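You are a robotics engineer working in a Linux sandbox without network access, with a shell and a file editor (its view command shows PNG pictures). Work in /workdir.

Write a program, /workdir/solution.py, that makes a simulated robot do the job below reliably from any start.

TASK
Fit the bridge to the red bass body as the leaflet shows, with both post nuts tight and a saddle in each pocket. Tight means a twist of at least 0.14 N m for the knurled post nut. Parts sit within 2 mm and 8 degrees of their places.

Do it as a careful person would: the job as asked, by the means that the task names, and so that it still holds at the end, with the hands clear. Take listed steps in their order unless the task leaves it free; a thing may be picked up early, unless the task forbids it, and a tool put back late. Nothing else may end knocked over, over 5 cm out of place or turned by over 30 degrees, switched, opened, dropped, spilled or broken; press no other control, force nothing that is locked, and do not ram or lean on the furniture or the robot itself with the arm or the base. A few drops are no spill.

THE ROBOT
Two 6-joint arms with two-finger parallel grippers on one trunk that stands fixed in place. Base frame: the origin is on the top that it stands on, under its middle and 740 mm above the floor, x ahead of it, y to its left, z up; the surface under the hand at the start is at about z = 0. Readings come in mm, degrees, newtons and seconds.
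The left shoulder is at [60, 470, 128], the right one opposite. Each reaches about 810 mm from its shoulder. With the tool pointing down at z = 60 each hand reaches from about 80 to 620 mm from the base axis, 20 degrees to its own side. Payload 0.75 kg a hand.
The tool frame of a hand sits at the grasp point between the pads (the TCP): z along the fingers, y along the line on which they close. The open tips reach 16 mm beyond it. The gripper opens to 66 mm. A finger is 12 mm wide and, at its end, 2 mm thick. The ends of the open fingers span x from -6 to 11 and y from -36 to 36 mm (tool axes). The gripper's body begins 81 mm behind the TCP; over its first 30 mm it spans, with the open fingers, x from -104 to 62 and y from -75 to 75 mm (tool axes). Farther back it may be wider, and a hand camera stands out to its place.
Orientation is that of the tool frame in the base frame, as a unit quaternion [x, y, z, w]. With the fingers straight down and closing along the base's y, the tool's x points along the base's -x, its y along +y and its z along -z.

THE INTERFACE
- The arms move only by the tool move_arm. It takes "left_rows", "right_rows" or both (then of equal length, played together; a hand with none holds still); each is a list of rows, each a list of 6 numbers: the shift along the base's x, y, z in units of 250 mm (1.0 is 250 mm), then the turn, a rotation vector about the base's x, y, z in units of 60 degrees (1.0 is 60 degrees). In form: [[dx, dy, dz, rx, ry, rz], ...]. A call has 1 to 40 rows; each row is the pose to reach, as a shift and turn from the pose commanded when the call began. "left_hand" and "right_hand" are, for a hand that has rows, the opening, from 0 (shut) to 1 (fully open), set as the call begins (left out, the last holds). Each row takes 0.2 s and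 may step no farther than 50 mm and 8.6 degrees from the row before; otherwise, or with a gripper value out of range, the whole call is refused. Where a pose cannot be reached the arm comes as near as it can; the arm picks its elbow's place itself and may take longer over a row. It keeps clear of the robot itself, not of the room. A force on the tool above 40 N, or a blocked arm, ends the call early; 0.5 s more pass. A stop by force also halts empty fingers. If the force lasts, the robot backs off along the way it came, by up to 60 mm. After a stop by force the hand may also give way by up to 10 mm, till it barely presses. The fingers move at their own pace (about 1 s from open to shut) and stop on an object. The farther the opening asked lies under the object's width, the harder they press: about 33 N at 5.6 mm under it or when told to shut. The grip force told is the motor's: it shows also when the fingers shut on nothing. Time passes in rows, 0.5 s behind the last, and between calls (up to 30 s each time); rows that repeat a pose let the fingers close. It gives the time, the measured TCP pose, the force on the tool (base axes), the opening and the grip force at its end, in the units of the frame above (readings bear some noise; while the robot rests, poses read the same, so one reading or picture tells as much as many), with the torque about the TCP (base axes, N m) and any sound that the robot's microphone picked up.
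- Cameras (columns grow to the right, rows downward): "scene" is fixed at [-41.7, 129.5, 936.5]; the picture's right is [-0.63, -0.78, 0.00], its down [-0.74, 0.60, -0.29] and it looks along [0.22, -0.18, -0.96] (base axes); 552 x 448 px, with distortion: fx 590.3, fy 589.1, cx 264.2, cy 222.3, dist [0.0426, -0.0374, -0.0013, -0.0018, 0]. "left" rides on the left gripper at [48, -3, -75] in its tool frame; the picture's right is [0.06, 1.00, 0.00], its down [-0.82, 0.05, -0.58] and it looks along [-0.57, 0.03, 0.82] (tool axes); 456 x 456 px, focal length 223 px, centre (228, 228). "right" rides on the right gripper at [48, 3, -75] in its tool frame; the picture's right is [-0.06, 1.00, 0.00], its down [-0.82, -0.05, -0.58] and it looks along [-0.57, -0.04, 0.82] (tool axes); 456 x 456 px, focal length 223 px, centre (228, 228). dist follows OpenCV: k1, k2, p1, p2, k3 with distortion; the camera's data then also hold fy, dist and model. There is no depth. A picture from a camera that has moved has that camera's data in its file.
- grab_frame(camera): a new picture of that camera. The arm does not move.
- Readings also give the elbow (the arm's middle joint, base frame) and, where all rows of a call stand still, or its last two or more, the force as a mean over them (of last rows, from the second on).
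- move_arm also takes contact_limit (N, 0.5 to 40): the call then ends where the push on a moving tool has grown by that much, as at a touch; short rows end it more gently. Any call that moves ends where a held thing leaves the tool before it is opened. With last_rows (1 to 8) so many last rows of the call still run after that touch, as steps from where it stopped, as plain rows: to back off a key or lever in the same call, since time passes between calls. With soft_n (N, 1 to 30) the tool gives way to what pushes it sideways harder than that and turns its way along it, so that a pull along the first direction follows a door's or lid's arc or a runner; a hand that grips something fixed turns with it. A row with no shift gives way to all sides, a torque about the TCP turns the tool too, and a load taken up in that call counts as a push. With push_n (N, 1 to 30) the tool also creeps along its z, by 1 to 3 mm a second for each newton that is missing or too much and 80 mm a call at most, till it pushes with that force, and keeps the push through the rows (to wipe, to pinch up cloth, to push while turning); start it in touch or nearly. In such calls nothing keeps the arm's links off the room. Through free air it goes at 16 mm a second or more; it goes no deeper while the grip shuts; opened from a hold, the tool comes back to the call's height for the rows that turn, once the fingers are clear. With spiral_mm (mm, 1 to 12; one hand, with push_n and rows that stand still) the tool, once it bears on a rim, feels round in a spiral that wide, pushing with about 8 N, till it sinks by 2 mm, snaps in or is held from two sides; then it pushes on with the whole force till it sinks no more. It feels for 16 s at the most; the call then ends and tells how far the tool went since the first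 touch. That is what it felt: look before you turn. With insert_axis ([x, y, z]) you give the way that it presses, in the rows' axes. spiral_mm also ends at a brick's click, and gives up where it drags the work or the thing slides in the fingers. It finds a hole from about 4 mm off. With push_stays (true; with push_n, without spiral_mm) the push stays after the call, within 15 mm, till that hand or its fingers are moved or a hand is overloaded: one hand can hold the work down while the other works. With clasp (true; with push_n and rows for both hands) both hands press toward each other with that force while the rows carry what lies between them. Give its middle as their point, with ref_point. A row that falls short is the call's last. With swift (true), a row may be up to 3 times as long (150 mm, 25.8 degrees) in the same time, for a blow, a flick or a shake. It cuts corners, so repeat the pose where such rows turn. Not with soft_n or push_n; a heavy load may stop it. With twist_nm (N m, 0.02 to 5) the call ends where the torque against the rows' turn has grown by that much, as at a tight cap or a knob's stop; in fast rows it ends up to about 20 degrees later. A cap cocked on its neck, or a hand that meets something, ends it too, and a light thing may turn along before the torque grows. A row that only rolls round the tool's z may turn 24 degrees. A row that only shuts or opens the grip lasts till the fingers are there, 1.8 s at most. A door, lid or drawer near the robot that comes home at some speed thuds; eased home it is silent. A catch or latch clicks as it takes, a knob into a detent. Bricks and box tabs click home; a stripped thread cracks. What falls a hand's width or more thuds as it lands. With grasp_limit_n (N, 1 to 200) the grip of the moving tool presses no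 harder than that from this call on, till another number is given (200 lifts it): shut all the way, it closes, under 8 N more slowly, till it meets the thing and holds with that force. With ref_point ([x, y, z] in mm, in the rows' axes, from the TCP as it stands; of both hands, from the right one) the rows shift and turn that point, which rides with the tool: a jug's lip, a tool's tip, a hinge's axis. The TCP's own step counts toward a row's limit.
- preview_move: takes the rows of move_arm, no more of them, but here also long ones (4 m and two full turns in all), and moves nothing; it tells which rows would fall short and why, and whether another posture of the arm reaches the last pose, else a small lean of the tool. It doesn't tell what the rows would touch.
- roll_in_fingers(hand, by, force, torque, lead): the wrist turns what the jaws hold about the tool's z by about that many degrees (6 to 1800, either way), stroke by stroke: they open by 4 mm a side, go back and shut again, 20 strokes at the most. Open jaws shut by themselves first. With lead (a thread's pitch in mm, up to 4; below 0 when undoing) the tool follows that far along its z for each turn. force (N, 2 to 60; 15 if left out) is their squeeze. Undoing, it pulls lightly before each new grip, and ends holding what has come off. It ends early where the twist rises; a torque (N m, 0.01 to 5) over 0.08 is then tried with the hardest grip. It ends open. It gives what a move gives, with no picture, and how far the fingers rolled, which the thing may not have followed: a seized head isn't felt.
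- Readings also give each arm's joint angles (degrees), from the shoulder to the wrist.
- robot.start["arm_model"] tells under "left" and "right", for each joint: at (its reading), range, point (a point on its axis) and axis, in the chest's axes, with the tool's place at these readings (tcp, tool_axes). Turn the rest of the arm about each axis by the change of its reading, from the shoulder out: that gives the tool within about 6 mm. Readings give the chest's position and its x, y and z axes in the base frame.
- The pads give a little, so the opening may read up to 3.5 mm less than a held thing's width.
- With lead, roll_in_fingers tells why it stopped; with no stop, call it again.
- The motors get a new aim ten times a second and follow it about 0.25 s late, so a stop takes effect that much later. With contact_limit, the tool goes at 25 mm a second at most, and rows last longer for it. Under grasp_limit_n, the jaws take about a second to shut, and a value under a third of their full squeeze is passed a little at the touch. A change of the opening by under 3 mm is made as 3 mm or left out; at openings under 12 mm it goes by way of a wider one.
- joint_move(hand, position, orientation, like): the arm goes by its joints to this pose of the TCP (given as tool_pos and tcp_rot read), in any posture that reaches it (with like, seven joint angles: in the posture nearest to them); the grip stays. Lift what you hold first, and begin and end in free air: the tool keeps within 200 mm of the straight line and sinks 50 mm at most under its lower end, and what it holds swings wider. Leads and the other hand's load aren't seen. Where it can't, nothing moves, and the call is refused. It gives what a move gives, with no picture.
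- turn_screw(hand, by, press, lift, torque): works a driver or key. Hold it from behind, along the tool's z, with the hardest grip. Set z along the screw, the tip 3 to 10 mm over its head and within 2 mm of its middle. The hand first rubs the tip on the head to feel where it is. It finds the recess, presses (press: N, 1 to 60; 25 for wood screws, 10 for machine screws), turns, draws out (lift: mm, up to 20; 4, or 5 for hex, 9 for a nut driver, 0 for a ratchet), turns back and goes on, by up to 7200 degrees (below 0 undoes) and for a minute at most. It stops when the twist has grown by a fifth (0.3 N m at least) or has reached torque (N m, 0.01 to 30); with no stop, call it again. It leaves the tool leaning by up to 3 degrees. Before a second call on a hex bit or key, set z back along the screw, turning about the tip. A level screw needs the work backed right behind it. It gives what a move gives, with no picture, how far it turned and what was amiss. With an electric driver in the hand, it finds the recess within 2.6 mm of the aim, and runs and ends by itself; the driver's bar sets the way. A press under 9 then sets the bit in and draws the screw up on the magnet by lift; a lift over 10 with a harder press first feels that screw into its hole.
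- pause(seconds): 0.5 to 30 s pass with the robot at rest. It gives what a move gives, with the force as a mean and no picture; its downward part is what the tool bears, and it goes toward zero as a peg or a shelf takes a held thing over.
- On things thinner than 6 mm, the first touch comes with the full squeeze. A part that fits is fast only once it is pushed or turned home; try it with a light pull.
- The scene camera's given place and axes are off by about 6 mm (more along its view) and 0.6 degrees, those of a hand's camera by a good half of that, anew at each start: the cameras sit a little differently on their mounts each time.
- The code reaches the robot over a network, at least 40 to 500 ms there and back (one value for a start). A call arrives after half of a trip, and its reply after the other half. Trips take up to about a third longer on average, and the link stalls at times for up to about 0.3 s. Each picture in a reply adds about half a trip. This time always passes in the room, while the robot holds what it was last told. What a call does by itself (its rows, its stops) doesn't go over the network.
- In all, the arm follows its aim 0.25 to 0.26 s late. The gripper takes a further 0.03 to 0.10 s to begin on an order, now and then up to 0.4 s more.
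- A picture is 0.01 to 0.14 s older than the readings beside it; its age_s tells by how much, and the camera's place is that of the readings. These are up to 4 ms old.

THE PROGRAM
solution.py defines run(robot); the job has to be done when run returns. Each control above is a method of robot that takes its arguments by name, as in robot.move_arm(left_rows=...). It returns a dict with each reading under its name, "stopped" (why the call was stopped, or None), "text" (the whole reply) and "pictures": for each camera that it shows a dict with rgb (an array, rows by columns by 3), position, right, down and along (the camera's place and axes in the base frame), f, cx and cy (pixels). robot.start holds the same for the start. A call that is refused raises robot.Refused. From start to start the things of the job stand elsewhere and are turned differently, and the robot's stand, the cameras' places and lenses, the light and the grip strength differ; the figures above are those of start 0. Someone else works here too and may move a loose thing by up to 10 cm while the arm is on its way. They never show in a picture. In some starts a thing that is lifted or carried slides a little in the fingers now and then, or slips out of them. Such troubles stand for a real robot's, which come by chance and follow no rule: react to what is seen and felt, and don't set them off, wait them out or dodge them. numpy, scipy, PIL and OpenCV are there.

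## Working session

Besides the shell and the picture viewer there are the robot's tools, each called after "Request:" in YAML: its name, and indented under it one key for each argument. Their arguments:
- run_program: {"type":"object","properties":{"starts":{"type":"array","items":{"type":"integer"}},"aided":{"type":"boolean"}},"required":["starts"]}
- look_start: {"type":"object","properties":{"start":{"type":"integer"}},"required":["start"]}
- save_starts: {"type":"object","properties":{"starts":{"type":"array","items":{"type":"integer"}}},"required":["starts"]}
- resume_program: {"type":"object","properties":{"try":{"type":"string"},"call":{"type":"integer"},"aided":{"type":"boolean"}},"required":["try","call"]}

Start 0 reads:
clock: 0.0
left_tool_pos: [312.7, 163.8, 224.1]
left_tcp_rot: [0.002, 1.0, 0.006, -0.005]
left_wrist_force: [0.9, 0.4, 0.8]
left_wrist_torque: [-0.01, 0.0, 0.03]
left_width: 66.0
left_gripper_force: 0.1
left_joint angles: [50.5, 8.0, 0.0, 80.7, 0.0, 92.3, 50.2]
left_elbow: [124.0, 391.9, 416.9]
right_tool_pos: [332.2, -117.5, 224.1]
right_tcp_rot: [-0.003, 1.0, -0.005, -0.005]
right_wrist_force: [0.2, 0.1, 0.1]
right_wrist_torque: [-0.02, -0.02, 0.03]
right_width: 66.0
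right_gripper_force: 0.2
right_joint angles: [52.3, 18.1, 0.0, 66.4, 0.1, 96.4, 52.0]
right_elbow: [151.9, -351.8, 395.0]
chest position: [0.1, -0.2, 128.1]
chest axes: [[1.0, 0.0004, 0.0], [-0.0004, 1.0, 0.0], [0.0, 0.0, 1.0]]
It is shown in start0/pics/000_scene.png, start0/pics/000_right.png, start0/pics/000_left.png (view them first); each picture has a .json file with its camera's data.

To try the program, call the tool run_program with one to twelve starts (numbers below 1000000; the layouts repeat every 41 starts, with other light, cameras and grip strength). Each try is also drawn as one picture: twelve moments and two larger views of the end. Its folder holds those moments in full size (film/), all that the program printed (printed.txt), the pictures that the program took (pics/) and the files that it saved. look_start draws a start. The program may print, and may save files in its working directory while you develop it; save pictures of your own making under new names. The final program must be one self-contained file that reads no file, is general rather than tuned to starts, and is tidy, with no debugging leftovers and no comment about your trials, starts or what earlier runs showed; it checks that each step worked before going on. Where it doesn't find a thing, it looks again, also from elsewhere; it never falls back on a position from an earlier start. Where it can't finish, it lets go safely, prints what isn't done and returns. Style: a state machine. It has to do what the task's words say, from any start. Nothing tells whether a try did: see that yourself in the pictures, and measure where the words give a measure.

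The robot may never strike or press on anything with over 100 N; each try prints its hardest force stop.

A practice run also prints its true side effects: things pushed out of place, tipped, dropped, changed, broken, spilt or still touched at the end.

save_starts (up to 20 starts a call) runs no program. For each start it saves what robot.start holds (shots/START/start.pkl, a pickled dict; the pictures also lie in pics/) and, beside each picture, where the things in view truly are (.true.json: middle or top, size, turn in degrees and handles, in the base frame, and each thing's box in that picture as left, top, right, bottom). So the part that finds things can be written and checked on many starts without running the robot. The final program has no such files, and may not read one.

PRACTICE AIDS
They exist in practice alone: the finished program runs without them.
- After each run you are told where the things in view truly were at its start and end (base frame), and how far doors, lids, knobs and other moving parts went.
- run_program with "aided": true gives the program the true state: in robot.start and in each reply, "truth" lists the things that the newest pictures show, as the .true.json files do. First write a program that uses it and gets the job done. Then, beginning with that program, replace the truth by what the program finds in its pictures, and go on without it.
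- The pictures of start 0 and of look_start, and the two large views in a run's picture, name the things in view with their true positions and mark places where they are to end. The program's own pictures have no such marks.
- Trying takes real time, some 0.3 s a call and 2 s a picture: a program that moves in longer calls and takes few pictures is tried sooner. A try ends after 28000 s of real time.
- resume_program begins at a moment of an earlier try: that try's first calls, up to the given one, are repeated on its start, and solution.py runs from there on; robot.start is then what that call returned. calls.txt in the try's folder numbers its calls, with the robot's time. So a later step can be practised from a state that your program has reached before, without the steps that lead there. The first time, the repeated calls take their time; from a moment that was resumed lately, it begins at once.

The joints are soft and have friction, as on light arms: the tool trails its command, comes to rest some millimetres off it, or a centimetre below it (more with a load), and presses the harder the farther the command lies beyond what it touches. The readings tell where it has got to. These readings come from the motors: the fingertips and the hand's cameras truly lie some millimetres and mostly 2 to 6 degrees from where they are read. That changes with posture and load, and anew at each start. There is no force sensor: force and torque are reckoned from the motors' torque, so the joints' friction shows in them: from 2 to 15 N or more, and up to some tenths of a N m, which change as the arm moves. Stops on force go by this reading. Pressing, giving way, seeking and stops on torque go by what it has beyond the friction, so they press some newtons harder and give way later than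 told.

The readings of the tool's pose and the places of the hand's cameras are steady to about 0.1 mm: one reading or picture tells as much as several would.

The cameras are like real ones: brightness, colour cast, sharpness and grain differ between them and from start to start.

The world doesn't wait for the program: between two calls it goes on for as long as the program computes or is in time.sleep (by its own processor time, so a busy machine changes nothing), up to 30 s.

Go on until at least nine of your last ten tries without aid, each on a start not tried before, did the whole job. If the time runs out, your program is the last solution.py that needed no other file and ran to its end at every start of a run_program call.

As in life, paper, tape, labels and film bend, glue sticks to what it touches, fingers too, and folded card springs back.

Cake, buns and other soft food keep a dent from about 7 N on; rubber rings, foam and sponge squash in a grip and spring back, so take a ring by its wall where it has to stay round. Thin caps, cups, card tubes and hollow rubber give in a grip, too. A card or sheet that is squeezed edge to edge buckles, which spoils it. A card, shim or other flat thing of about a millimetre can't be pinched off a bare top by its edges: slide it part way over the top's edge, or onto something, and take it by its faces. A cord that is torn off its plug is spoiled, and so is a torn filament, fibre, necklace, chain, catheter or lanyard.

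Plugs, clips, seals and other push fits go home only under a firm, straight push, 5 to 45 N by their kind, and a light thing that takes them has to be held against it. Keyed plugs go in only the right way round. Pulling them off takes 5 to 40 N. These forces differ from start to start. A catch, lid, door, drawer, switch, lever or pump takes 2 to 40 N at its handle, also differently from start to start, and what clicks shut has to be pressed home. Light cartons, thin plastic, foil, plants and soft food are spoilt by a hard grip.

```bash
cd /workdir; ls -laR . | head -50; cat start0/pics/*.json
```

```text
.:
total 16
drwxr-xr-x  4 agent agent 4096 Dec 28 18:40 .
drwxr-xr-x 22 root  root  4096 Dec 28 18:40 ..
drwxr-xr-x  2 agent agent 4096 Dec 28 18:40 pics
drwxr-xr-x  3 agent agent 4096 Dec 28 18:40 start0

./pics:
total 8
drwxr-xr-x 2 agent agent 4096 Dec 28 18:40 .
drwxr-xr-x 4 agent agent 4096 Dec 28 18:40 ..

./start0:
total 12
drwxr-xr-x 3 agent agent 4096 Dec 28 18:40 .
drwxr-xr-x 4 agent agent 4096 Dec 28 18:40 ..
drwxr-xr-x 2 agent agent 4096 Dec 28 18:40 pics

./start0/pics:
total 860
drwxr-xr-x 2 agent agent   4096 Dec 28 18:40 .
drwxr-xr-x 3 agent agent   4096 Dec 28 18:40 ..
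-rw-r--r-- 1 agent agent    194 Jan  1  1970 000_left.json
-rw-r--r-- 1 agent agent 264722 Jan  1  1970 000_left.png
-rw-r--r-- 1 agent agent    197 Jan  1  1970 000_right.json
-rw-r--r-- 1 agent agent 276955 Jan  1  1970 000_right.png
-rw-r--r-- 1 agent agent    276 Jan  1  1970 000_scene.json
-rw-r--r-- 1 agent agent 315383 Jan  1  1970 000_scene.png
{"position": [265.5, 159.7, 299.9], "right": [-0.056, 0.9984, 0.0133], "down": [0.8209, 0.0385, 0.5699], "along": [0.5684, 0.0428, -0.8217], "f": 222.8, "cx": 228.0, "cy": 228.0, "age_s": 0.045}{"position": [284.0, -112.9, 298.6], "right": [0.0546, 0.9984, -0.0114], "down": [0.8214, -0.0385, 0.569], "along": [0.5676, -0.0404, -0.8222], "f": 222.8, "cx": 228.0, "cy": 228.0, "age_s": 0.027}{"position": [-41.7, 129.5, 936.5], "right": [-0.6299, -0.7767, 0.0], "down": [-0.7438, 0.6033, -0.2877], "along": [0.2234, -0.1812, -0.9577], "f": 590.3, "cx": 264.2, "cy": 222.3, "fy": 589.1, "dist": [0.0426, -0.0374, -0.0013, -0.0018, 0], "model": "radial", "age_s": 0.015}
```

View /workdir/start0/pics/000_scene.png

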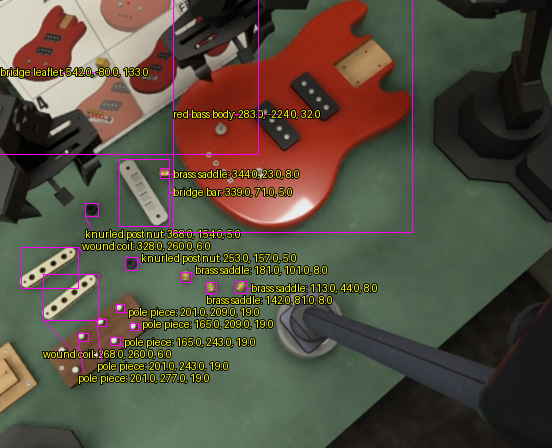

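View /workdir/start0/pics/000_right.png

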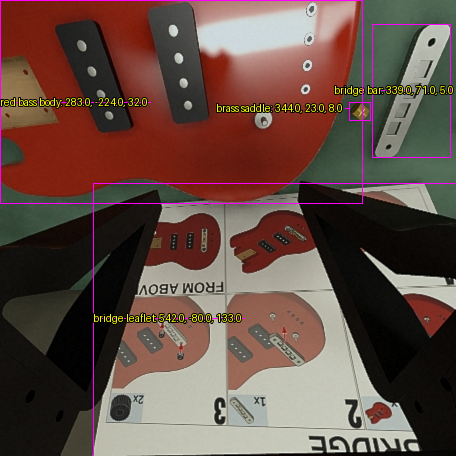

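View /workdir/start0/pics/000_left.png

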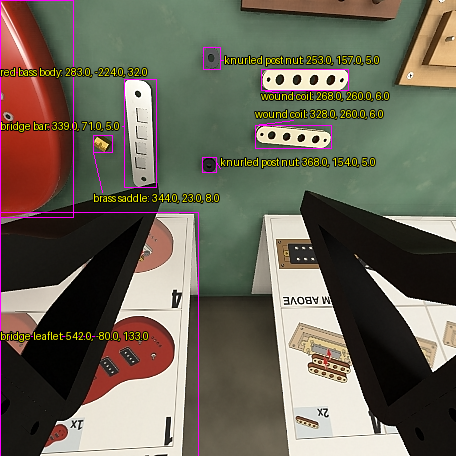

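Request:
save_starts:
  starts: [0,1,2,3,4,5,6,7,8,9,10,11,12,13,14,15,16,17,18,19]

```text
shots/0: start.pkl, pics/000_scene.true.json, pics/000_right.true.json, pics/000_left.true.json
shots/1: start.pkl, pics/000_scene.true.json, pics/000_right.true.json, pics/000_left.true.json
shots/2: start.pkl, pics/000_scene.true.json, pics/000_right.true.json, pics/000_left.true.json
shots/3: start.pkl, pics/000_scene.true.json, pics/000_right.true.json, pics/000_left.true.json
shots/4: start.pkl, pics/000_scene.true.json, pics/000_right.true.json, pics/000_left.true.json
shots/5: start.pkl, pics/000_scene.true.json, pics/000_right.true.json, pics/000_left.true.json
shots/6: start.pkl, pics/000_scene.true.json, pics/000_right.true.json, pics/000_left.true.json
shots/7: start.pkl, pics/000_scene.true.json, pics/000_right.true.json, pics/000_left.true.json
shots/8: start.pkl, pics/000_scene.true.json, pics/000_right.true.json, pics/000_left.true.json
shots/9: start.pkl, pics/000_scene.true.json, pics/000_right.true.json, pics/000_left.true.json
shots/10: start.pkl, pics/000_scene.true.json, pics/000_right.true.json, pics/000_left.true.json
shots/11: start.pkl, pics/000_scene.true.json, pics/000_right.true.json, pics/000_left.true.json
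shots/12: start.pkl, pics/000_scene.true.json, pics/000_right.true.json, pics/000_left.true.json
shots/13: start.pkl, pics/000_scene.true.json, pics/000_right.true.json, pics/000_left.true.json
shots/14: start.pkl, pics/000_scene.true.json, pics/000_right.true.json, pics/000_left.true.json
shots/15: start.pkl, pics/000_scene.true.json, pics/000_right.true.json, pics/000_left.true.json
shots/16: start.pkl, pics/000_scene.true.json, pics/000_right.true.json, pics/000_left.true.json
shots/17: start.pkl, pics/000_scene.true.json, pics/000_right.true.json, pics/000_left.true.json
shots/18: start.pkl, pics/000_scene.true.json, pics/000_right.true.json, pics/000_left.true.json
shots/19: start.pkl, pics/000_scene.true.json, pics/000_right.true.json, pics/000_left.true.json
```

```bash
cd /workdir; nproc; free -g; python3 -c "import numpy, scipy, cv2, PIL, sys; print(sys.version, numpy.__version__, scipy.__version__, cv2.__version__)"; pip list 2>/dev/null | head -50
```

```text
2
               total        used        free      shared  buff/cache   available
Mem:               3           0           3           0           0           3
Swap:              0           0           0
3.13.15 (main, Aug  5 2026, 12:25:43) [GCC 15.3.0] 2.3.5 1.16.1 4.12.0
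```

```bash
cd /workdir; ls shots/0 shots/0/pics; cat shots/0/pics/000_scene.true.json; echo; python3 -c "
import pickle
d=pickle.load(open('shots/0/start.pkl','rb'))
for k,v in d.items():
    if k=='pictures':
        for c,p in v.items(): print(c,{a:(b if a!='rgb' else b.shape) for a,b in p.items()})
    else: print(k,':',v)
"
```

```text
shots/0:
pics
start.pkl

shots/0/pics:
000_left.json
000_left.png
000_left.true.json
000_right.json
000_right.png
000_right.true.json
000_scene.json
000_scene.png
000_scene.true.json
{"time_s": 0.0, "things": [{"name": "bridge bar", "centre": [339.0, 71.0, 5.0], "size": [28.0, 126.0, 10.0], "yaw": -96.0, "tilt": 0, "foot_top_z": [0.0, 10.0], "box": [119, 159, 169, 226]}, {"name": "brass saddle", "centre": [142.0, 81.0, 8.0], "size": [12.0, 14.0, 15.0], "yaw": -114.0, "tilt": 0, "foot_top_z": [0.0, 15.0], "box": [206, 282, 216, 293]}, {"name": "brass saddle", "centre": [181.0, 101.0, 8.0], "size": [12.0, 14.0, 15.0], "yaw": 51.0, "tilt": 0, "foot_top_z": [0.0, 15.0], "box": [181, 272, 191, 282]}, {"name": "brass saddle", "centre": [113.0, 44.0, 8.0], "size": [12.0, 14.0, 15.0], "yaw": -169.0, "tilt": 0, "foot_top_z": [0.0, 15.0], "box": [235, 281, 247, 293]}, {"name": "brass saddle", "centre": [344.0, 23.0, 8.0], "size": [12.0, 14.0, 15.0], "yaw": -37.0, "tilt": 0, "foot_top_z": [0.0, 15.0], "box": [160, 168, 169, 178]}, {"name": "knurled post nut", "centre": [368.0, 154.0, 5.0], "size": [18.0, 18.0, 9.0], "yaw": -127.0, "tilt": 0, "foot_top_z": [0.0, 9.0], "box": [85, 203, 98, 216]}, {"name": "knurled post nut", "centre": [253.0, 157.0, 5.0], "size": [18.0, 18.0, 9.0], "yaw": 169.0, "tilt": 0, "foot_top_z": [0.0, 9.0], "box": [125, 257, 137, 270]}, {"name": "red bass body", "centre": [283.0, -224.0, 32.0], "size": [439.0, 307.0, 65.0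], "yaw": -90.0, "tilt": 0, "foot_top_z": [0.0, 65.0], "box": [173, -1, 412, 232]}, {"name": "wound coil", "centre": [328.0, 260.0, 6.0], "size": [95.0, 19.0, 12.0], "yaw": -93.0, "tilt": 0, "foot_top_z": [0.0, 12.0], "box": [21, 247, 78, 288]}, {"name": "pole piece", "centre": [201.0, 209.0, 19.0], "size": [10.0, 10.0, 22.0], "yaw": 90.0, "tilt": 0, "foot_top_z": [8.0, 30.0], "box": [116, 304, 124, 312]}, {"name": "wound coil", "centre": [268.0, 260.0, 6.0], "size": [95.0, 19.0, 12.0], "yaw": -88.0, "tilt": 0, "foot_top_z": [0.0, 12.0], "box": [43, 274, 98, 320]}, {"name": "bridge leaflet", "centre": [542.0, -80.0, 133.0], "size": [420.0, 193.0, 265.0], "yaw": -90.0, "tilt": 0, "foot_top_z": [0.0, 265.0], "box": [-28, -15, 258, 154]}, {"name": "pole piece", "centre": [201.0, 243.0, 19.0], "size": [10.0, 10.0, 22.0], "yaw": 90.0, "tilt": 0, "foot_top_z": [8.0, 30.0], "box": [97, 319, 106, 326]}, {"name": "pole piece", "centre": [165.0, 209.0, 19.0], "size": [10.0, 10.0, 22.0], "yaw": 90.0, "tilt": 0, "foot_top_z": [8.0, 30.0], "box": [130, 323, 138, 330]}, {"name": "pole piece", "centre": [201.0, 277.0, 19.0], "size": [10.0, 10.0, 22.0], "yaw": 90.0, "tilt": 0, "foot_top_z": [8.0, 30.0], "box": [78, 333, 88, 341]}, {"name": "pole piece", "centre": [165.0, 243.0, 19.0], "size": [10.0, 10.0, 22.0], "yaw": 90.0, "tilt": 0, "foot_top_z": [8.0, 30.0], "box": [110, 337, 120, 345]}]}
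stopped : None
text : clock: 0.0
left_tool_pos: [312.7, 163.8, 224.1]
left_tcp_rot: [0.002, 1.0, 0.006, -0.005]
left_wrist_force: [0.9, 0.4, 0.8]
left_wrist_torque: [-0.01, 0.0, 0.03]
left_width: 66.0
left_gripper_force: 0.1
left_joint angles: [50.5, 8.0, 0.0, 80.7, 0.0, 92.3, 50.2]
left_elbow: [124.0, 391.9, 416.9]
right_tool_pos: [332.2, -117.5, 224.1]
right_tcp_rot: [-0.003, 1.0, -0.005, -0.005]
right_wrist_force: [0.2, 0.1, 0.1]
right_wrist_torque: [-0.02, -0.02, 0.03]
right_width: 66.0
right_gripper_force: 0.2
right_joint angles: [52.3, 18.1, 0.0, 66.4, 0.1, 96.4, 52.0]
right_elbow: [151.9, -351.8, 395.0]
chest position: [0.1, -0.2, 128.1]
chest axes: [[1.0, 0.0004, 0.0], [-0.0004, 1.0, 0.0], [0.0, 0.0, 1.0]]
clock : 0.0
left_tool_pos : [312.7, 163.8, 224.1]
left_tcp_rot : [0.002, 1.0, 0.006, -0.005]
left_wrist_force : [0.9, 0.4, 0.8]
left_wrist_torque : [-0.01, 0.0, 0.03]
left_width : 66.0
left_gripper_force : 0.1
left_joint angles : [50.5, 8.0, 0.0, 80.7, 0.0, 92.3, 50.2]
left_elbow : [124.0, 391.9, 416.9]
right_tool_pos : [332.2, -117.5, 224.1]
right_tcp_rot : [-0.003, 1.0, -0.005, -0.005]
right_wrist_force : [0.2, 0.1, 0.1]
right_wrist_torque : [-0.02, -0.02, 0.03]
right_width : 66.0
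right_gripper_force : 0.2
right_joint angles : [52.3, 18.1, 0.0, 66.4, 0.1, 96.4, 52.0]
right_elbow : [151.9, -351.8, 395.0]
chest position : [0.1, -0.2, 128.1]
chest axes : [[1.0, 0.0004, 0.0], [-0.0004, 1.0, 0.0], [0.0, 0.0, 1.0]]
scene {'position': array([-41.7, 129.5, 936.5]), 'right': array([-0.6299, -0.7767,  0.    ]), 'down': array([-0.7438,  0.6033, -0.2877]), 'along': array([ 0.2234, -0.1812, -0.9577]), 'f': 590.3, 'cx': 264.2, 'cy': 222.3, 'fy': 589.1, 'dist': array([ 0.0426, -0.0374, -0.0013, -0.0018,  0.    ]), 'model': 'radial', 'age_s': 0.015, 'rgb': (448, 552, 3)}
right {'position': array([ 284. , -112.9,  298.6]), 'right': array([ 0.0546,  0.9984, -0.0114]), 'down': array([ 0.8214, -0.0385,  0.569 ]), 'along': array([ 0.5676, -0.0404, -0.8222]), 'f': 222.8, 'cx': 228.0, 'cy': 228.0, 'age_s': 0.027, 'rgb': (456, 456, 3)}
left {'position': array([265.5, 159.7, 299.9]), 'right': array([-0.056 ,  0.9984,  0.0133]), 'down': array([0.8209, 0.0385, 0.5699]), 'along': array([ 0.5684,  0.0428, -0.8217]), 'f': 222.8, 'cx': 228.0, 'cy': 228.0, 'age_s': 0.045, 'rgb': (456, 456, 3)}
arm_model : {'left': {'at': [50.49, 7.98, 0.0, 80.66, 0.0, 92.3, 50.19], 'range': [[-175.0, 175.0], [-104.0, 70.0], [0.0, 0.0], [2.0, 178.0], [-175.0, 175.0], [-105.0, 126.0], [-175.0, 175.0]], 'point': [[60.0, 470.0, -48.0], [60.0, 470.0, 0.0], [60.0, 470.0, 0.0], [124.0, 392.4, 288.9], [251.2, 238.1, 293.6], [314.8, 161.0, 296.0], [313.7, 162.3, 191.3]], 'axis': [[0.0, 0.0, -1.0], [0.7715, 0.6362, 0.0], [0.0, 0.0, 0.0], [0.7715, 0.6362, 0.0], [-0.636, 0.7713, -0.0238], [0.7715, 0.6362, 0.0001], [0.0104, -0.0127, 0.9999]], 'slides': [False, False, False, False, False, False, False], 'tcp': [312.8, 163.5, 96.3], 'tool_axes': [[-0.9999, 0.0044, 0.0096], [0.0046, 0.9999, 0.0127], [-0.0096, 0.0127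, -0.9999]]}, 'right': {'at': [52.25, 18.08, 0.0, 66.38, 0.11, 96.44, 51.97], 'range': [[-175.0, 175.0], [-104.0, 70.0], [0.0, 0.0], [2.0, 178.0], [-175.0, 175.0], [-105.0, 126.0], [-175.0, 175.0]], 'point': [[60.0, -470.0, -48.0], [60.0, -470.0, 0.0], [60.0, -470.0, 0.0], [151.7, -351.6, 266.7], [273.5, -194.2, 286.0], [334.4, -115.5, 295.7], [333.3, -116.7, 191.0]], 'axis': [[0.0, 0.0, 1.0], [-0.7907, 0.6122, 0.0], [0.0, 0.0, 0.0], [-0.7907, 0.6122, 0.0], [0.6093, 0.787, 0.0965], [-0.7908, 0.612, 0.0019], [-0.0111, -0.0113, -0.9999]], 'slides': [False, False, False, False, False, False, False], 'tcp': [332.3, -117.8, 96.0], 'tool_axes': [[-0.9999, -0.0044, 0.0104], [-0.0045, 0.9999, -0.0113], [-0.0103, -0.0113, -0.9999]]}}
```

Request:
save_starts:
  starts: [20,21,22,23,24,25,26,27,28,29,30,31,32,33,34,35,36,37,38,39]

```text
shots/20: start.pkl, pics/000_scene.true.json, pics/000_right.true.json, pics/000_left.true.json
shots/21: start.pkl, pics/000_scene.true.json, pics/000_right.true.json, pics/000_left.true.json
shots/22: start.pkl, pics/000_scene.true.json, pics/000_right.true.json, pics/000_left.true.json
shots/23: start.pkl, pics/000_scene.true.json, pics/000_right.true.json, pics/000_left.true.json
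shots/24: start.pkl, pics/000_scene.true.json, pics/000_right.true.json, pics/000_left.true.json
shots/25: start.pkl, pics/000_scene.true.json, pics/000_right.true.json, pics/000_left.true.json
shots/26: start.pkl, pics/000_scene.true.json, pics/000_right.true.json, pics/000_left.true.json
shots/27: start.pkl, pics/000_scene.true.json, pics/000_right.true.json, pics/000_left.true.json
shots/28: start.pkl, pics/000_scene.true.json, pics/000_right.true.json, pics/000_left.true.json
shots/29: start.pkl, pics/000_scene.true.json, pics/000_right.true.json, pics/000_left.true.json
shots/30: start.pkl, pics/000_scene.true.json, pics/000_right.true.json, pics/000_left.true.json
shots/31: start.pkl, pics/000_scene.true.json, pics/000_right.true.json, pics/000_left.true.json
shots/32: start.pkl, pics/000_scene.true.json, pics/000_right.true.json, pics/000_left.true.json
shots/33: start.pkl, pics/000_scene.true.json, pics/000_right.true.json, pics/000_left.true.json
shots/34: start.pkl, pics/000_scene.true.json, pics/000_right.true.json, pics/000_left.true.json
shots/35: start.pkl, pics/000_scene.true.json, pics/000_right.true.json, pics/000_left.true.json
shots/36: start.pkl, pics/000_scene.true.json, pics/000_right.true.json, pics/000_left.true.json
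shots/37: start.pkl, pics/000_scene.true.json, pics/000_right.true.json, pics/000_left.true.json
shots/38: start.pkl, pics/000_scene.true.json, pics/000_right.true.json, pics/000_left.true.json
shots/39: start.pkl, pics/000_scene.true.json, pics/000_right.true.json, pics/000_left.true.json
```

```bash
cd /workdir; ls; python3 -c "
import json,glob
for s in range(40):
    th={}
    for c in ['scene','left','right']:
        for t in json.load(open(f'shots/{s}/pics/000_{c}.true.json'))['things']:
            th[(t['name'],tuple(t['centre']))]=t
    print(s, end=' ')
    for n in ['red bass body','bridge bar','knurled post nut','brass saddle','bridge leaflet']:
        print(n.split()[-1], [(int(t['centre'][0]),int(t['centre'][1]),int(t['yaw'])) for k,t in th.items() if k[0]==n], end=' ')
    print()
    if s<3: print(set(k[0] for k in th))
"
```

```text
pics
shots
start0
0 body [(283, -224, -90)] bar [(339, 71, -96)] nut [(368, 154, -127), (253, 157, 169)] saddle [(142, 81, -114), (181, 101, 51), (113, 44, -169), (344, 23, -37)] leaflet [(542, -80, -90)] 
{'pole piece', 'knurled post nut', 'red bass body', 'wound coil', 'brass saddle', 'bridge leaflet', 'bridge bar'}
1 body [(333, -374, -90)] bar [(300, -111, -93)] nut [(289, -1, 169), (344, 14, -170)] saddle [(160, -127, 94), (317, -68, -100), (457, -12, 179), (147, -74, -48)] leaflet [(592, -230, -90)] 
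{'alnico bar', 'knurled post nut', 'red bass body', 'wound coil', 'brass saddle', 'pickup leaflet', 'bridge leaflet', 'brass base plate', 'bridge bar'}
2 body [(283, -274, -90)] bar [(285, 52, -103)] nut [(272, 119, -172), (393, -25, -43)] saddle [(83, -50, -129), (316, -32, -172), (125, 69, -162), (235, -13, 38)] leaflet [(542, -130, -90)] 
{'pole piece', 'knurled post nut', 'red bass body', 'wound coil', 'brass saddle', 'bridge leaflet', 'bridge bar'}
3 body [(383, -374, -90)] bar [(367, -84, -112)] nut [(103, -78, -93), (479, 7, -99)] saddle [(217, 0, 34), (460, -111, -110), (472, -37, 79), (173, -174, -31)] leaflet [] 
4 body [(283, -224, -90)] bar [(360, 64, -91)] nut [(252, 131, -58), (359, 114, 101)] saddle [(386, 16, 92), (303, 107, 45), (121, 156, 85), (373, 160, -76)] leaflet [(545, -59, -90)] 
5 body [(383, -274, -90)] bar [(125, 24, -75)] nut [(337, 12, 136), (247, 73, 81)] saddle [(424, 49, 139), (517, 152, 48), (168, -154, -94), (464, 17, -56)] leaflet [] 
6 body [(333, -324, -90)] bar [(354, -20, -97)] nut [(449, 45, 28), (237, 44, -28)] saddle [(304, -74, 59), (402, 71, 169), (114, -94, 86)] leaflet [] 
7 body [] bar [(412, 3, -85)] nut [(87, -6, 36), (303, -6, -82)] saddle [(456, 77, 131), (221, -23, 37), (205, 32, -37), (557, 143, 89)] leaflet [] 
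8 body [] bar [(468, -19, -86)] nut [(401, 69, 80), (373, 5, -52)] saddle [(296, -28, -119), (329, 88, 162), (100, -144, -147), (200, 4, 155)] leaflet [] 
9 body [(383, -124, -90)] bar [(73, 153, -46)] nut [(154, 34, 147), (205, 206, 78)] saddle [(408, 171, 7), (305, 135, 37), (435, 227, -67), (369, 150, 44)] leaflet [] 
10 body [(333, -424, -90)] bar [(488, -13, 75)] nut [(95, -136, 151), (408, -165, -170)] saddle [(365, -151, 11), (124, -194, -13), (319, -173, 39), (230, -84, -168)] leaflet [(592, -280, -90)] 
11 body [(333, -424, -90)] bar [(416, -43, -65)] nut [(340, -173, -79), (226, -142, 92)] saddle [(262, -157, 152), (142, -80, -100), (305, -133, 51), (460, -119, -173)] leaflet [(592, -280, -90)] 
12 body [(383, -224, -90)] bar [(427, 81, -108)] nut [(156, -13, 164), (270, 47, 38)] saddle [(96, 177, 82), (392, 149, 44), (269, 147, -25), (320, 74, 134)] leaflet [] 
13 body [(333, -374, -90)] bar [(350, -99, -86)] nut [(553, 11, -24), (428, 42, -166)] saddle [(372, -16, 8), (452, -44, -140), (148, -96, -97), (43, -241, 166)] leaflet [(600, -270, -90)] 
14 body [(383, -224, -90)] bar [(579, 189, 97)] nut [(457, 70, 172), (384, 44, -13)] saddle [(227, 128, 168), (109, 129, 157), (277, 97, 40), (347, 38, -164)] leaflet [] 
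15 body [(283, -274, -90)] bar [(363, 24, -87)] nut [(263, -3, -5), (253, 38, 127)] saddle [(306, 70, -99), (438, 142, -101), (125, 111, 42), (27, -195, -123)] leaflet [(545, -138, -91)] 
16 body [(383, -224, -90)] bar [(449, 89, 49)] nut [(307, 111, 158), (322, 23, 77)] saddle [(225, 39, -47), (166, 24, 180), (533, 198, 152), (149, 211, 89)] leaflet [] 
17 body [(333, -424, -90)] bar [(547, -23, 78)] nut [(105, -269, 173), (423, -128, -46)] saddle [(150, -238, 88), (101, -130, -69), (353, -131, -121), (213, -56, -116)] leaflet [(592, -280, -90)] 
18 body [(333, -424, -90)] bar [(288, -94, -62)] nut [(457, 46, -86), (421, 18, -86)] saddle [(55, -186, -27), (232, -178, 63), (436, -166, -17), (496, -26, -101)] leaflet [(600, -271, -91)] 
19 body [(383, -224, -90)] bar [(421, 76, 80)] nut [(192, -60, 68), (321, 80, 82)] saddle [(471, 132, 14), (246, 105, 58), (121, 125, -20), (100, 10, -46)] leaflet [] 
20 body [] bar [(437, -60, -78)] nut [(430, 3, 133), (445, 83, -88)] saddle [(348, -1, -40), (372, 71, -55), (507, 108, 28), (383, 22, -8)] leaflet [] 
21 body [] bar [(448, -112, -95)] nut [(528, 10, 85), (351, -88, -105)] saddle [(231, -12, 132), (269, -116, -121), (370, -44, 20), (286, -74, 125)] leaflet [] 
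22 body [] bar [(423, -104, -86)] nut [(191, -136, -20), (107, -18, 138)] saddle [(151, -160, -113), (277, -128, -41), (441, 38, 90), (405, -6, 154)] leaflet [] 
23 body [(283, -224, -90)] bar [(271, 72, -59)] nut [(172, 39, -12), (144, 146, 169)] saddle [(24, 95, -175), (371, 88, 116), (74, 43, 112), (357, 151, -154)] leaflet [(551, -80, -90)] 
24 body [] bar [(354, -111, -83)] nut [(397, -39, 143), (453, 32, 100)] saddle [(462, -21, -124), (514, -2, -8), (184, -44, 82), (167, -112, 117)] leaflet [] 
25 body [(383, -324, -90)] bar [(425, -67, -92)] nut [(291, 47, -23), (356, 3, -161)] saddle [(282, -61, 140), (115, -107, -97), (328, 58, -38), (338, -77, 20)] leaflet [] 
26 body [] bar [(391, -111, -85)] nut [(416, -25, 146), (518, -92, -7)] saddle [(361, -177, 82), (359, -20, 94), (140, -186, -179), (238, -161, 110)] leaflet [] 
27 body [] bar [(462, -17, -82)] nut [(482, 93, -14), (357, -50, 129)] saddle [(185, 11, 93), (253, 9, -172), (350, 32, -89), (147, -162, -113)] leaflet [] 
28 body [(383, -124, -90)] bar [(343, 199, -83)] nut [(486, 228, 31)] saddle [(229, 206, -106), (435, 198, 16), (457, 278, 93), (272, 127, 40)] leaflet [] 
29 body [] bar [(414, 104, -91)] nut [(258, 80, -109), (542, 181, 90)] saddle [(425, 57, -82), (136, 115, -116), (315, 44, -29), (486, 54, 124)] leaflet [] 
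30 body [(383, -224, -90)] bar [(456, 79, -79)] nut [(143, 12, -152), (412, 23, 168)] saddle [(446, 178, -86), (351, 32, 138), (470, 210, -116)] leaflet [] 
31 body [(333, -174, -90)] bar [(390, 107, -90)] nut [(387, 204, -177), (432, 68, -176)] saddle [(439, 213, 59), (221, 132, 169), (421, 158, -122), (218, 72, 44)] leaflet [(592, -30, -90)] 
32 body [(383, -224, -90)] bar [(454, 64, -96)] nut [(367, 144, -11), (192, 95, 10)] saddle [(204, 162, 150), (69, 72, 21), (303, 76, 55), (444, 135, -157)] leaflet [] 
33 body [(333, -174, -90)] bar [(401, 181, 86)] nut [(364, 81, -76), (309, 127, -22)] saddle [(391, 130, -119), (212, 82, -153), (56, 63, -2), (214, 181, 83)] leaflet [(601, -63, -90)] 
34 body [(383, -374, -90)] bar [(403, -39, -108)] nut [(589, 45, 147), (80, -155, -139)] saddle [(519, -48, 20), (185, -235, -2), (113, -63, -165), (345, 38, 112)] leaflet [(642, -230, -90)] 
35 body [(333, -324, -90)] bar [(400, -59, -96)] nut [(146, -101, 146), (230, -76, -101)] saddle [(345, 16, -158), (256, 43, 167), (280, -49, -137), (211, 5, -120)] leaflet [] 
36 body [(383, -324, -90)] bar [(479, 7, 180)] nut [(304, -14, -140), (44, -120, -53)] saddle [(362, -16, -153), (197, -193, -102), (367, -63, 177), (364, 41, -20)] leaflet [] 
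37 body [(283, -224, -90)] bar [(293, 71, -70)] nut [(136, 88, -126), (408, 215, 89)] saddle [(74, 121, -158), (220, 159, -66), (406, 20, -91), (401, 112, 95)] leaflet [(542, -80, -90)] 
38 body [(383, -324, -90)] bar [(311, -26, 87)] nut [(431, 33, 79), (273, 33, 18)] saddle [(108, -9, -66), (151, -146, 116), (398, 38, 90), (187, -159, 141)] leaflet [] 
39 body [(383, -424, -90)] bar [(473, -32, -2)] nut [(242, -107, -174), (144, -344, -98)] saddle [(66, -252, -117), (207, -133, 17), (430, -174, 122), (426, -108, -137)] leaflet [(642, -280, -90)] 
```

```bash
cd /workdir; mkdir -p tmp; python3 -c "
import cv2,numpy as np
for k in range(2):
    ims=[cv2.imread(f'shots/{s}/pics/000_scene.png') for s in range(k*9,k*9+9)]
    ims=[cv2.resize(i,(552,448)) for i in ims]
    cv2.imwrite(f'tmp/m{k}.png',np.vstack([np.hstack(ims[r*3:r*3+3]) for r in range(3)]))
"
```

```text
(no output)
```

View /workdir/tmp/m0.png

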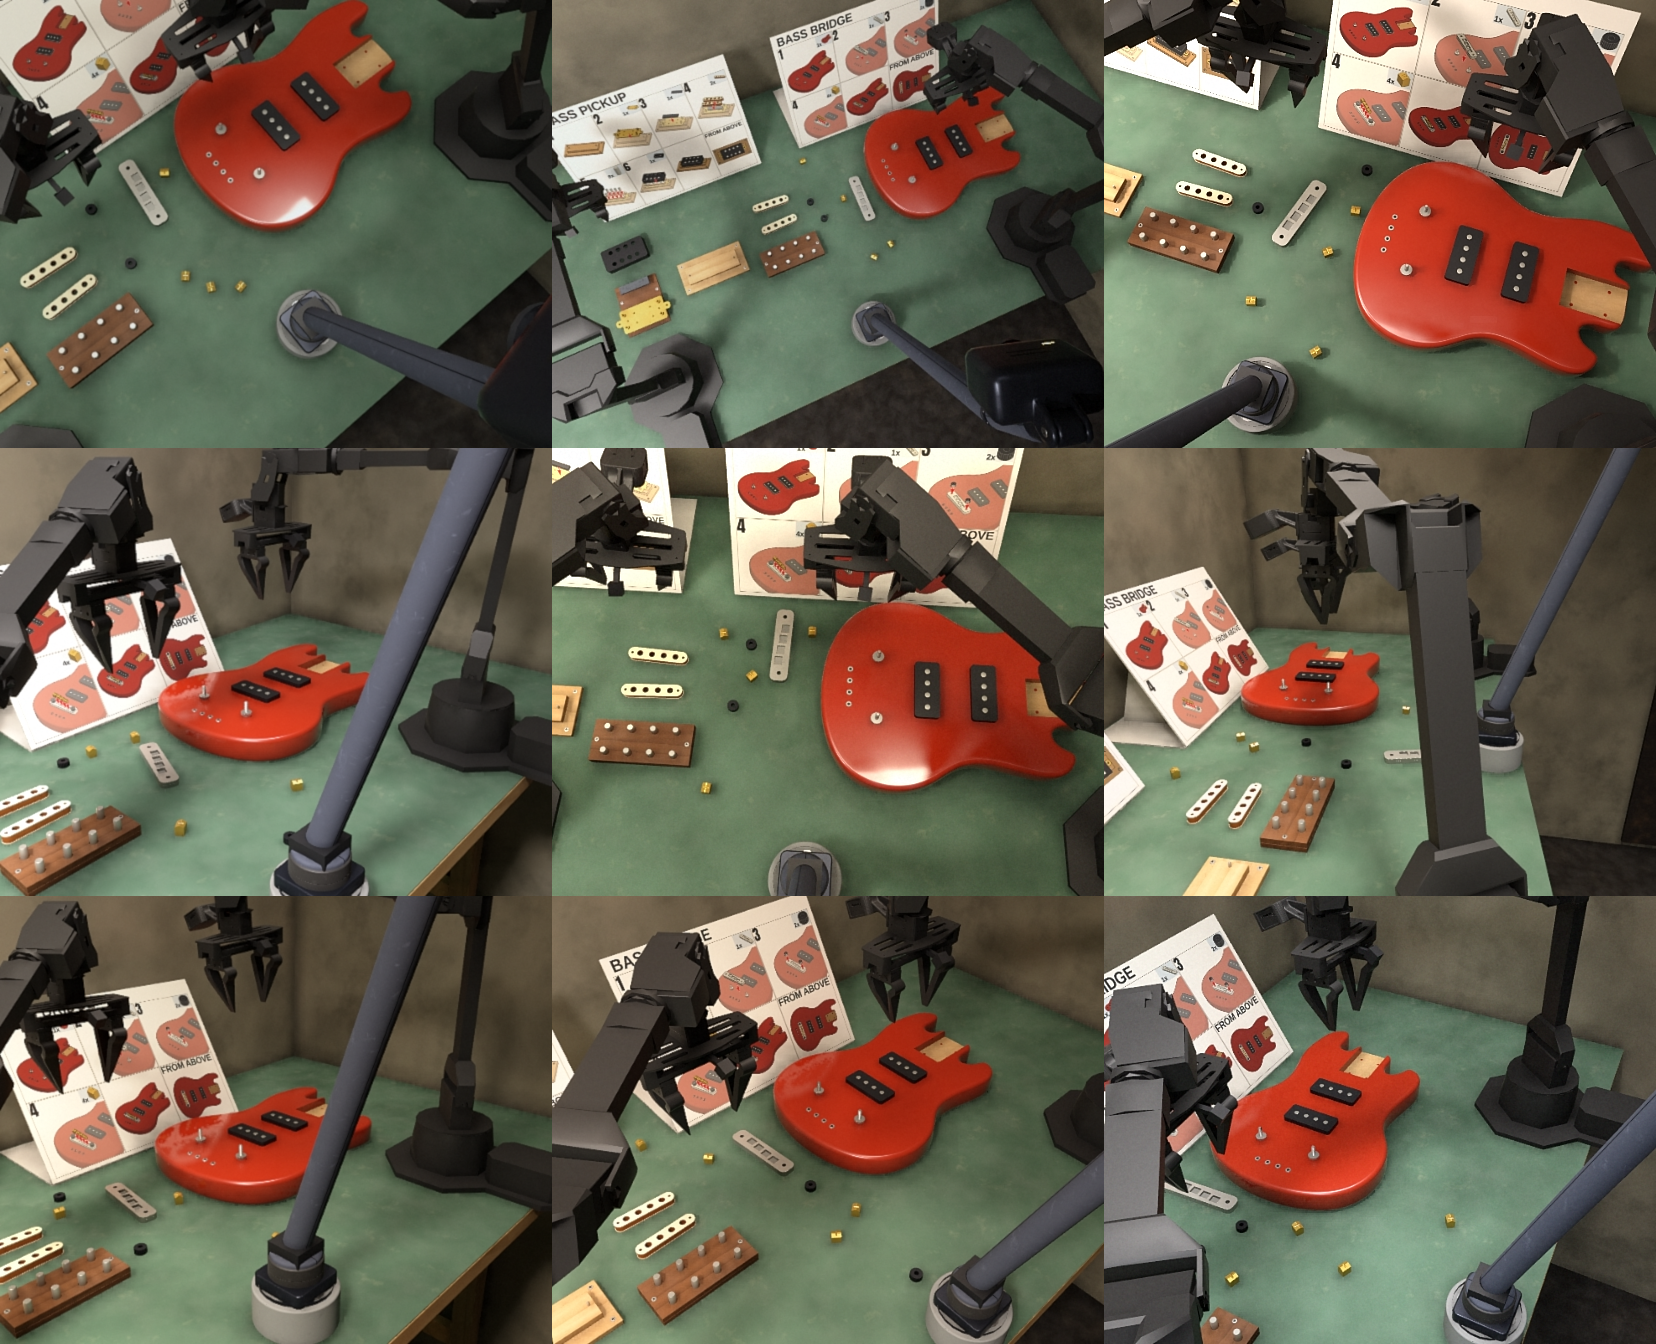

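Request:
look_start:
  start: 4

```text
clock: 0.0
left_tool_pos: [337.1, 246.4, 225.2]
left_tcp_rot: [0.002, 1.0, 0.004, -0.006]
left_wrist_force: [-0.2, 0.3, -0.8]
left_wrist_torque: [0.0, 0.0, 0.0]
left_width: 66.0
left_gripper_force: 0.1
left_joint angles: [38.9, -0.1, 0.0, 90.7, 0.1, 90.2, 38.7]
left_elbow: [105.9, 433.0, 427.8]
right_tool_pos: [348.8, -55.9, 223.0]
right_tcp_rot: [-0.001, 1.0, -0.007, -0.005]
right_wrist_force: [-0.9, -0.2, 0.2]
right_wrist_torque: [0.03, -0.01, 0.02]
right_width: 66.0
right_gripper_force: 0.0
right_joint angles: [55.1, 34.8, 0.0, 39.3, 0.0, 107.0, 54.9]
right_elbow: [185.9, -289.1, 340.0]
chest position: [-0.0, 0.0, 127.9]
chest axes: [[1.0, 0.0, 0.0], [0.0, 1.0, 0.0], [0.0, 0.0, 1.0]]
pictures: runs/003_start4/pics/000_scene.png, runs/003_start4/pics/000_right.png, runs/003_start4/pics/000_left.png
```

```bash
cd /workdir; python3 -c "
import cv2,numpy as np
ims=[]
for s in [1,2,4,7,9,13]:
    ims.append(np.hstack([cv2.imread(f'shots/{s}/pics/000_{c}.png') for c in ['right','left']]))
cv2.imwrite('tmp/h.png',np.vstack([np.hstack(ims[r*2:r*2+2]) for r in range(3)]))
"; ls -la . pics
```

```text
.:
total 28
drwxr-xr-x  7 agent agent 4096 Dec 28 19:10 .
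drwxr-xr-x 22 root  root  4096 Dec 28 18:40 ..
drwxr-xr-x  2 agent agent 4096 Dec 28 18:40 pics
drwxr-xr-x  3 agent agent 4096 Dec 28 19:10 runs
drwxr-xr-x 42 agent agent 4096 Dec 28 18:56 shots
drwxr-xr-x  3 agent agent 4096 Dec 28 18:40 start0
drwxr-xr-x  2 agent agent 4096 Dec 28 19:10 tmp

pics:
total 8
drwxr-xr-x 2 agent agent 4096 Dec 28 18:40 .
drwxr-xr-x 7 agent agent 4096 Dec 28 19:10 ..
```

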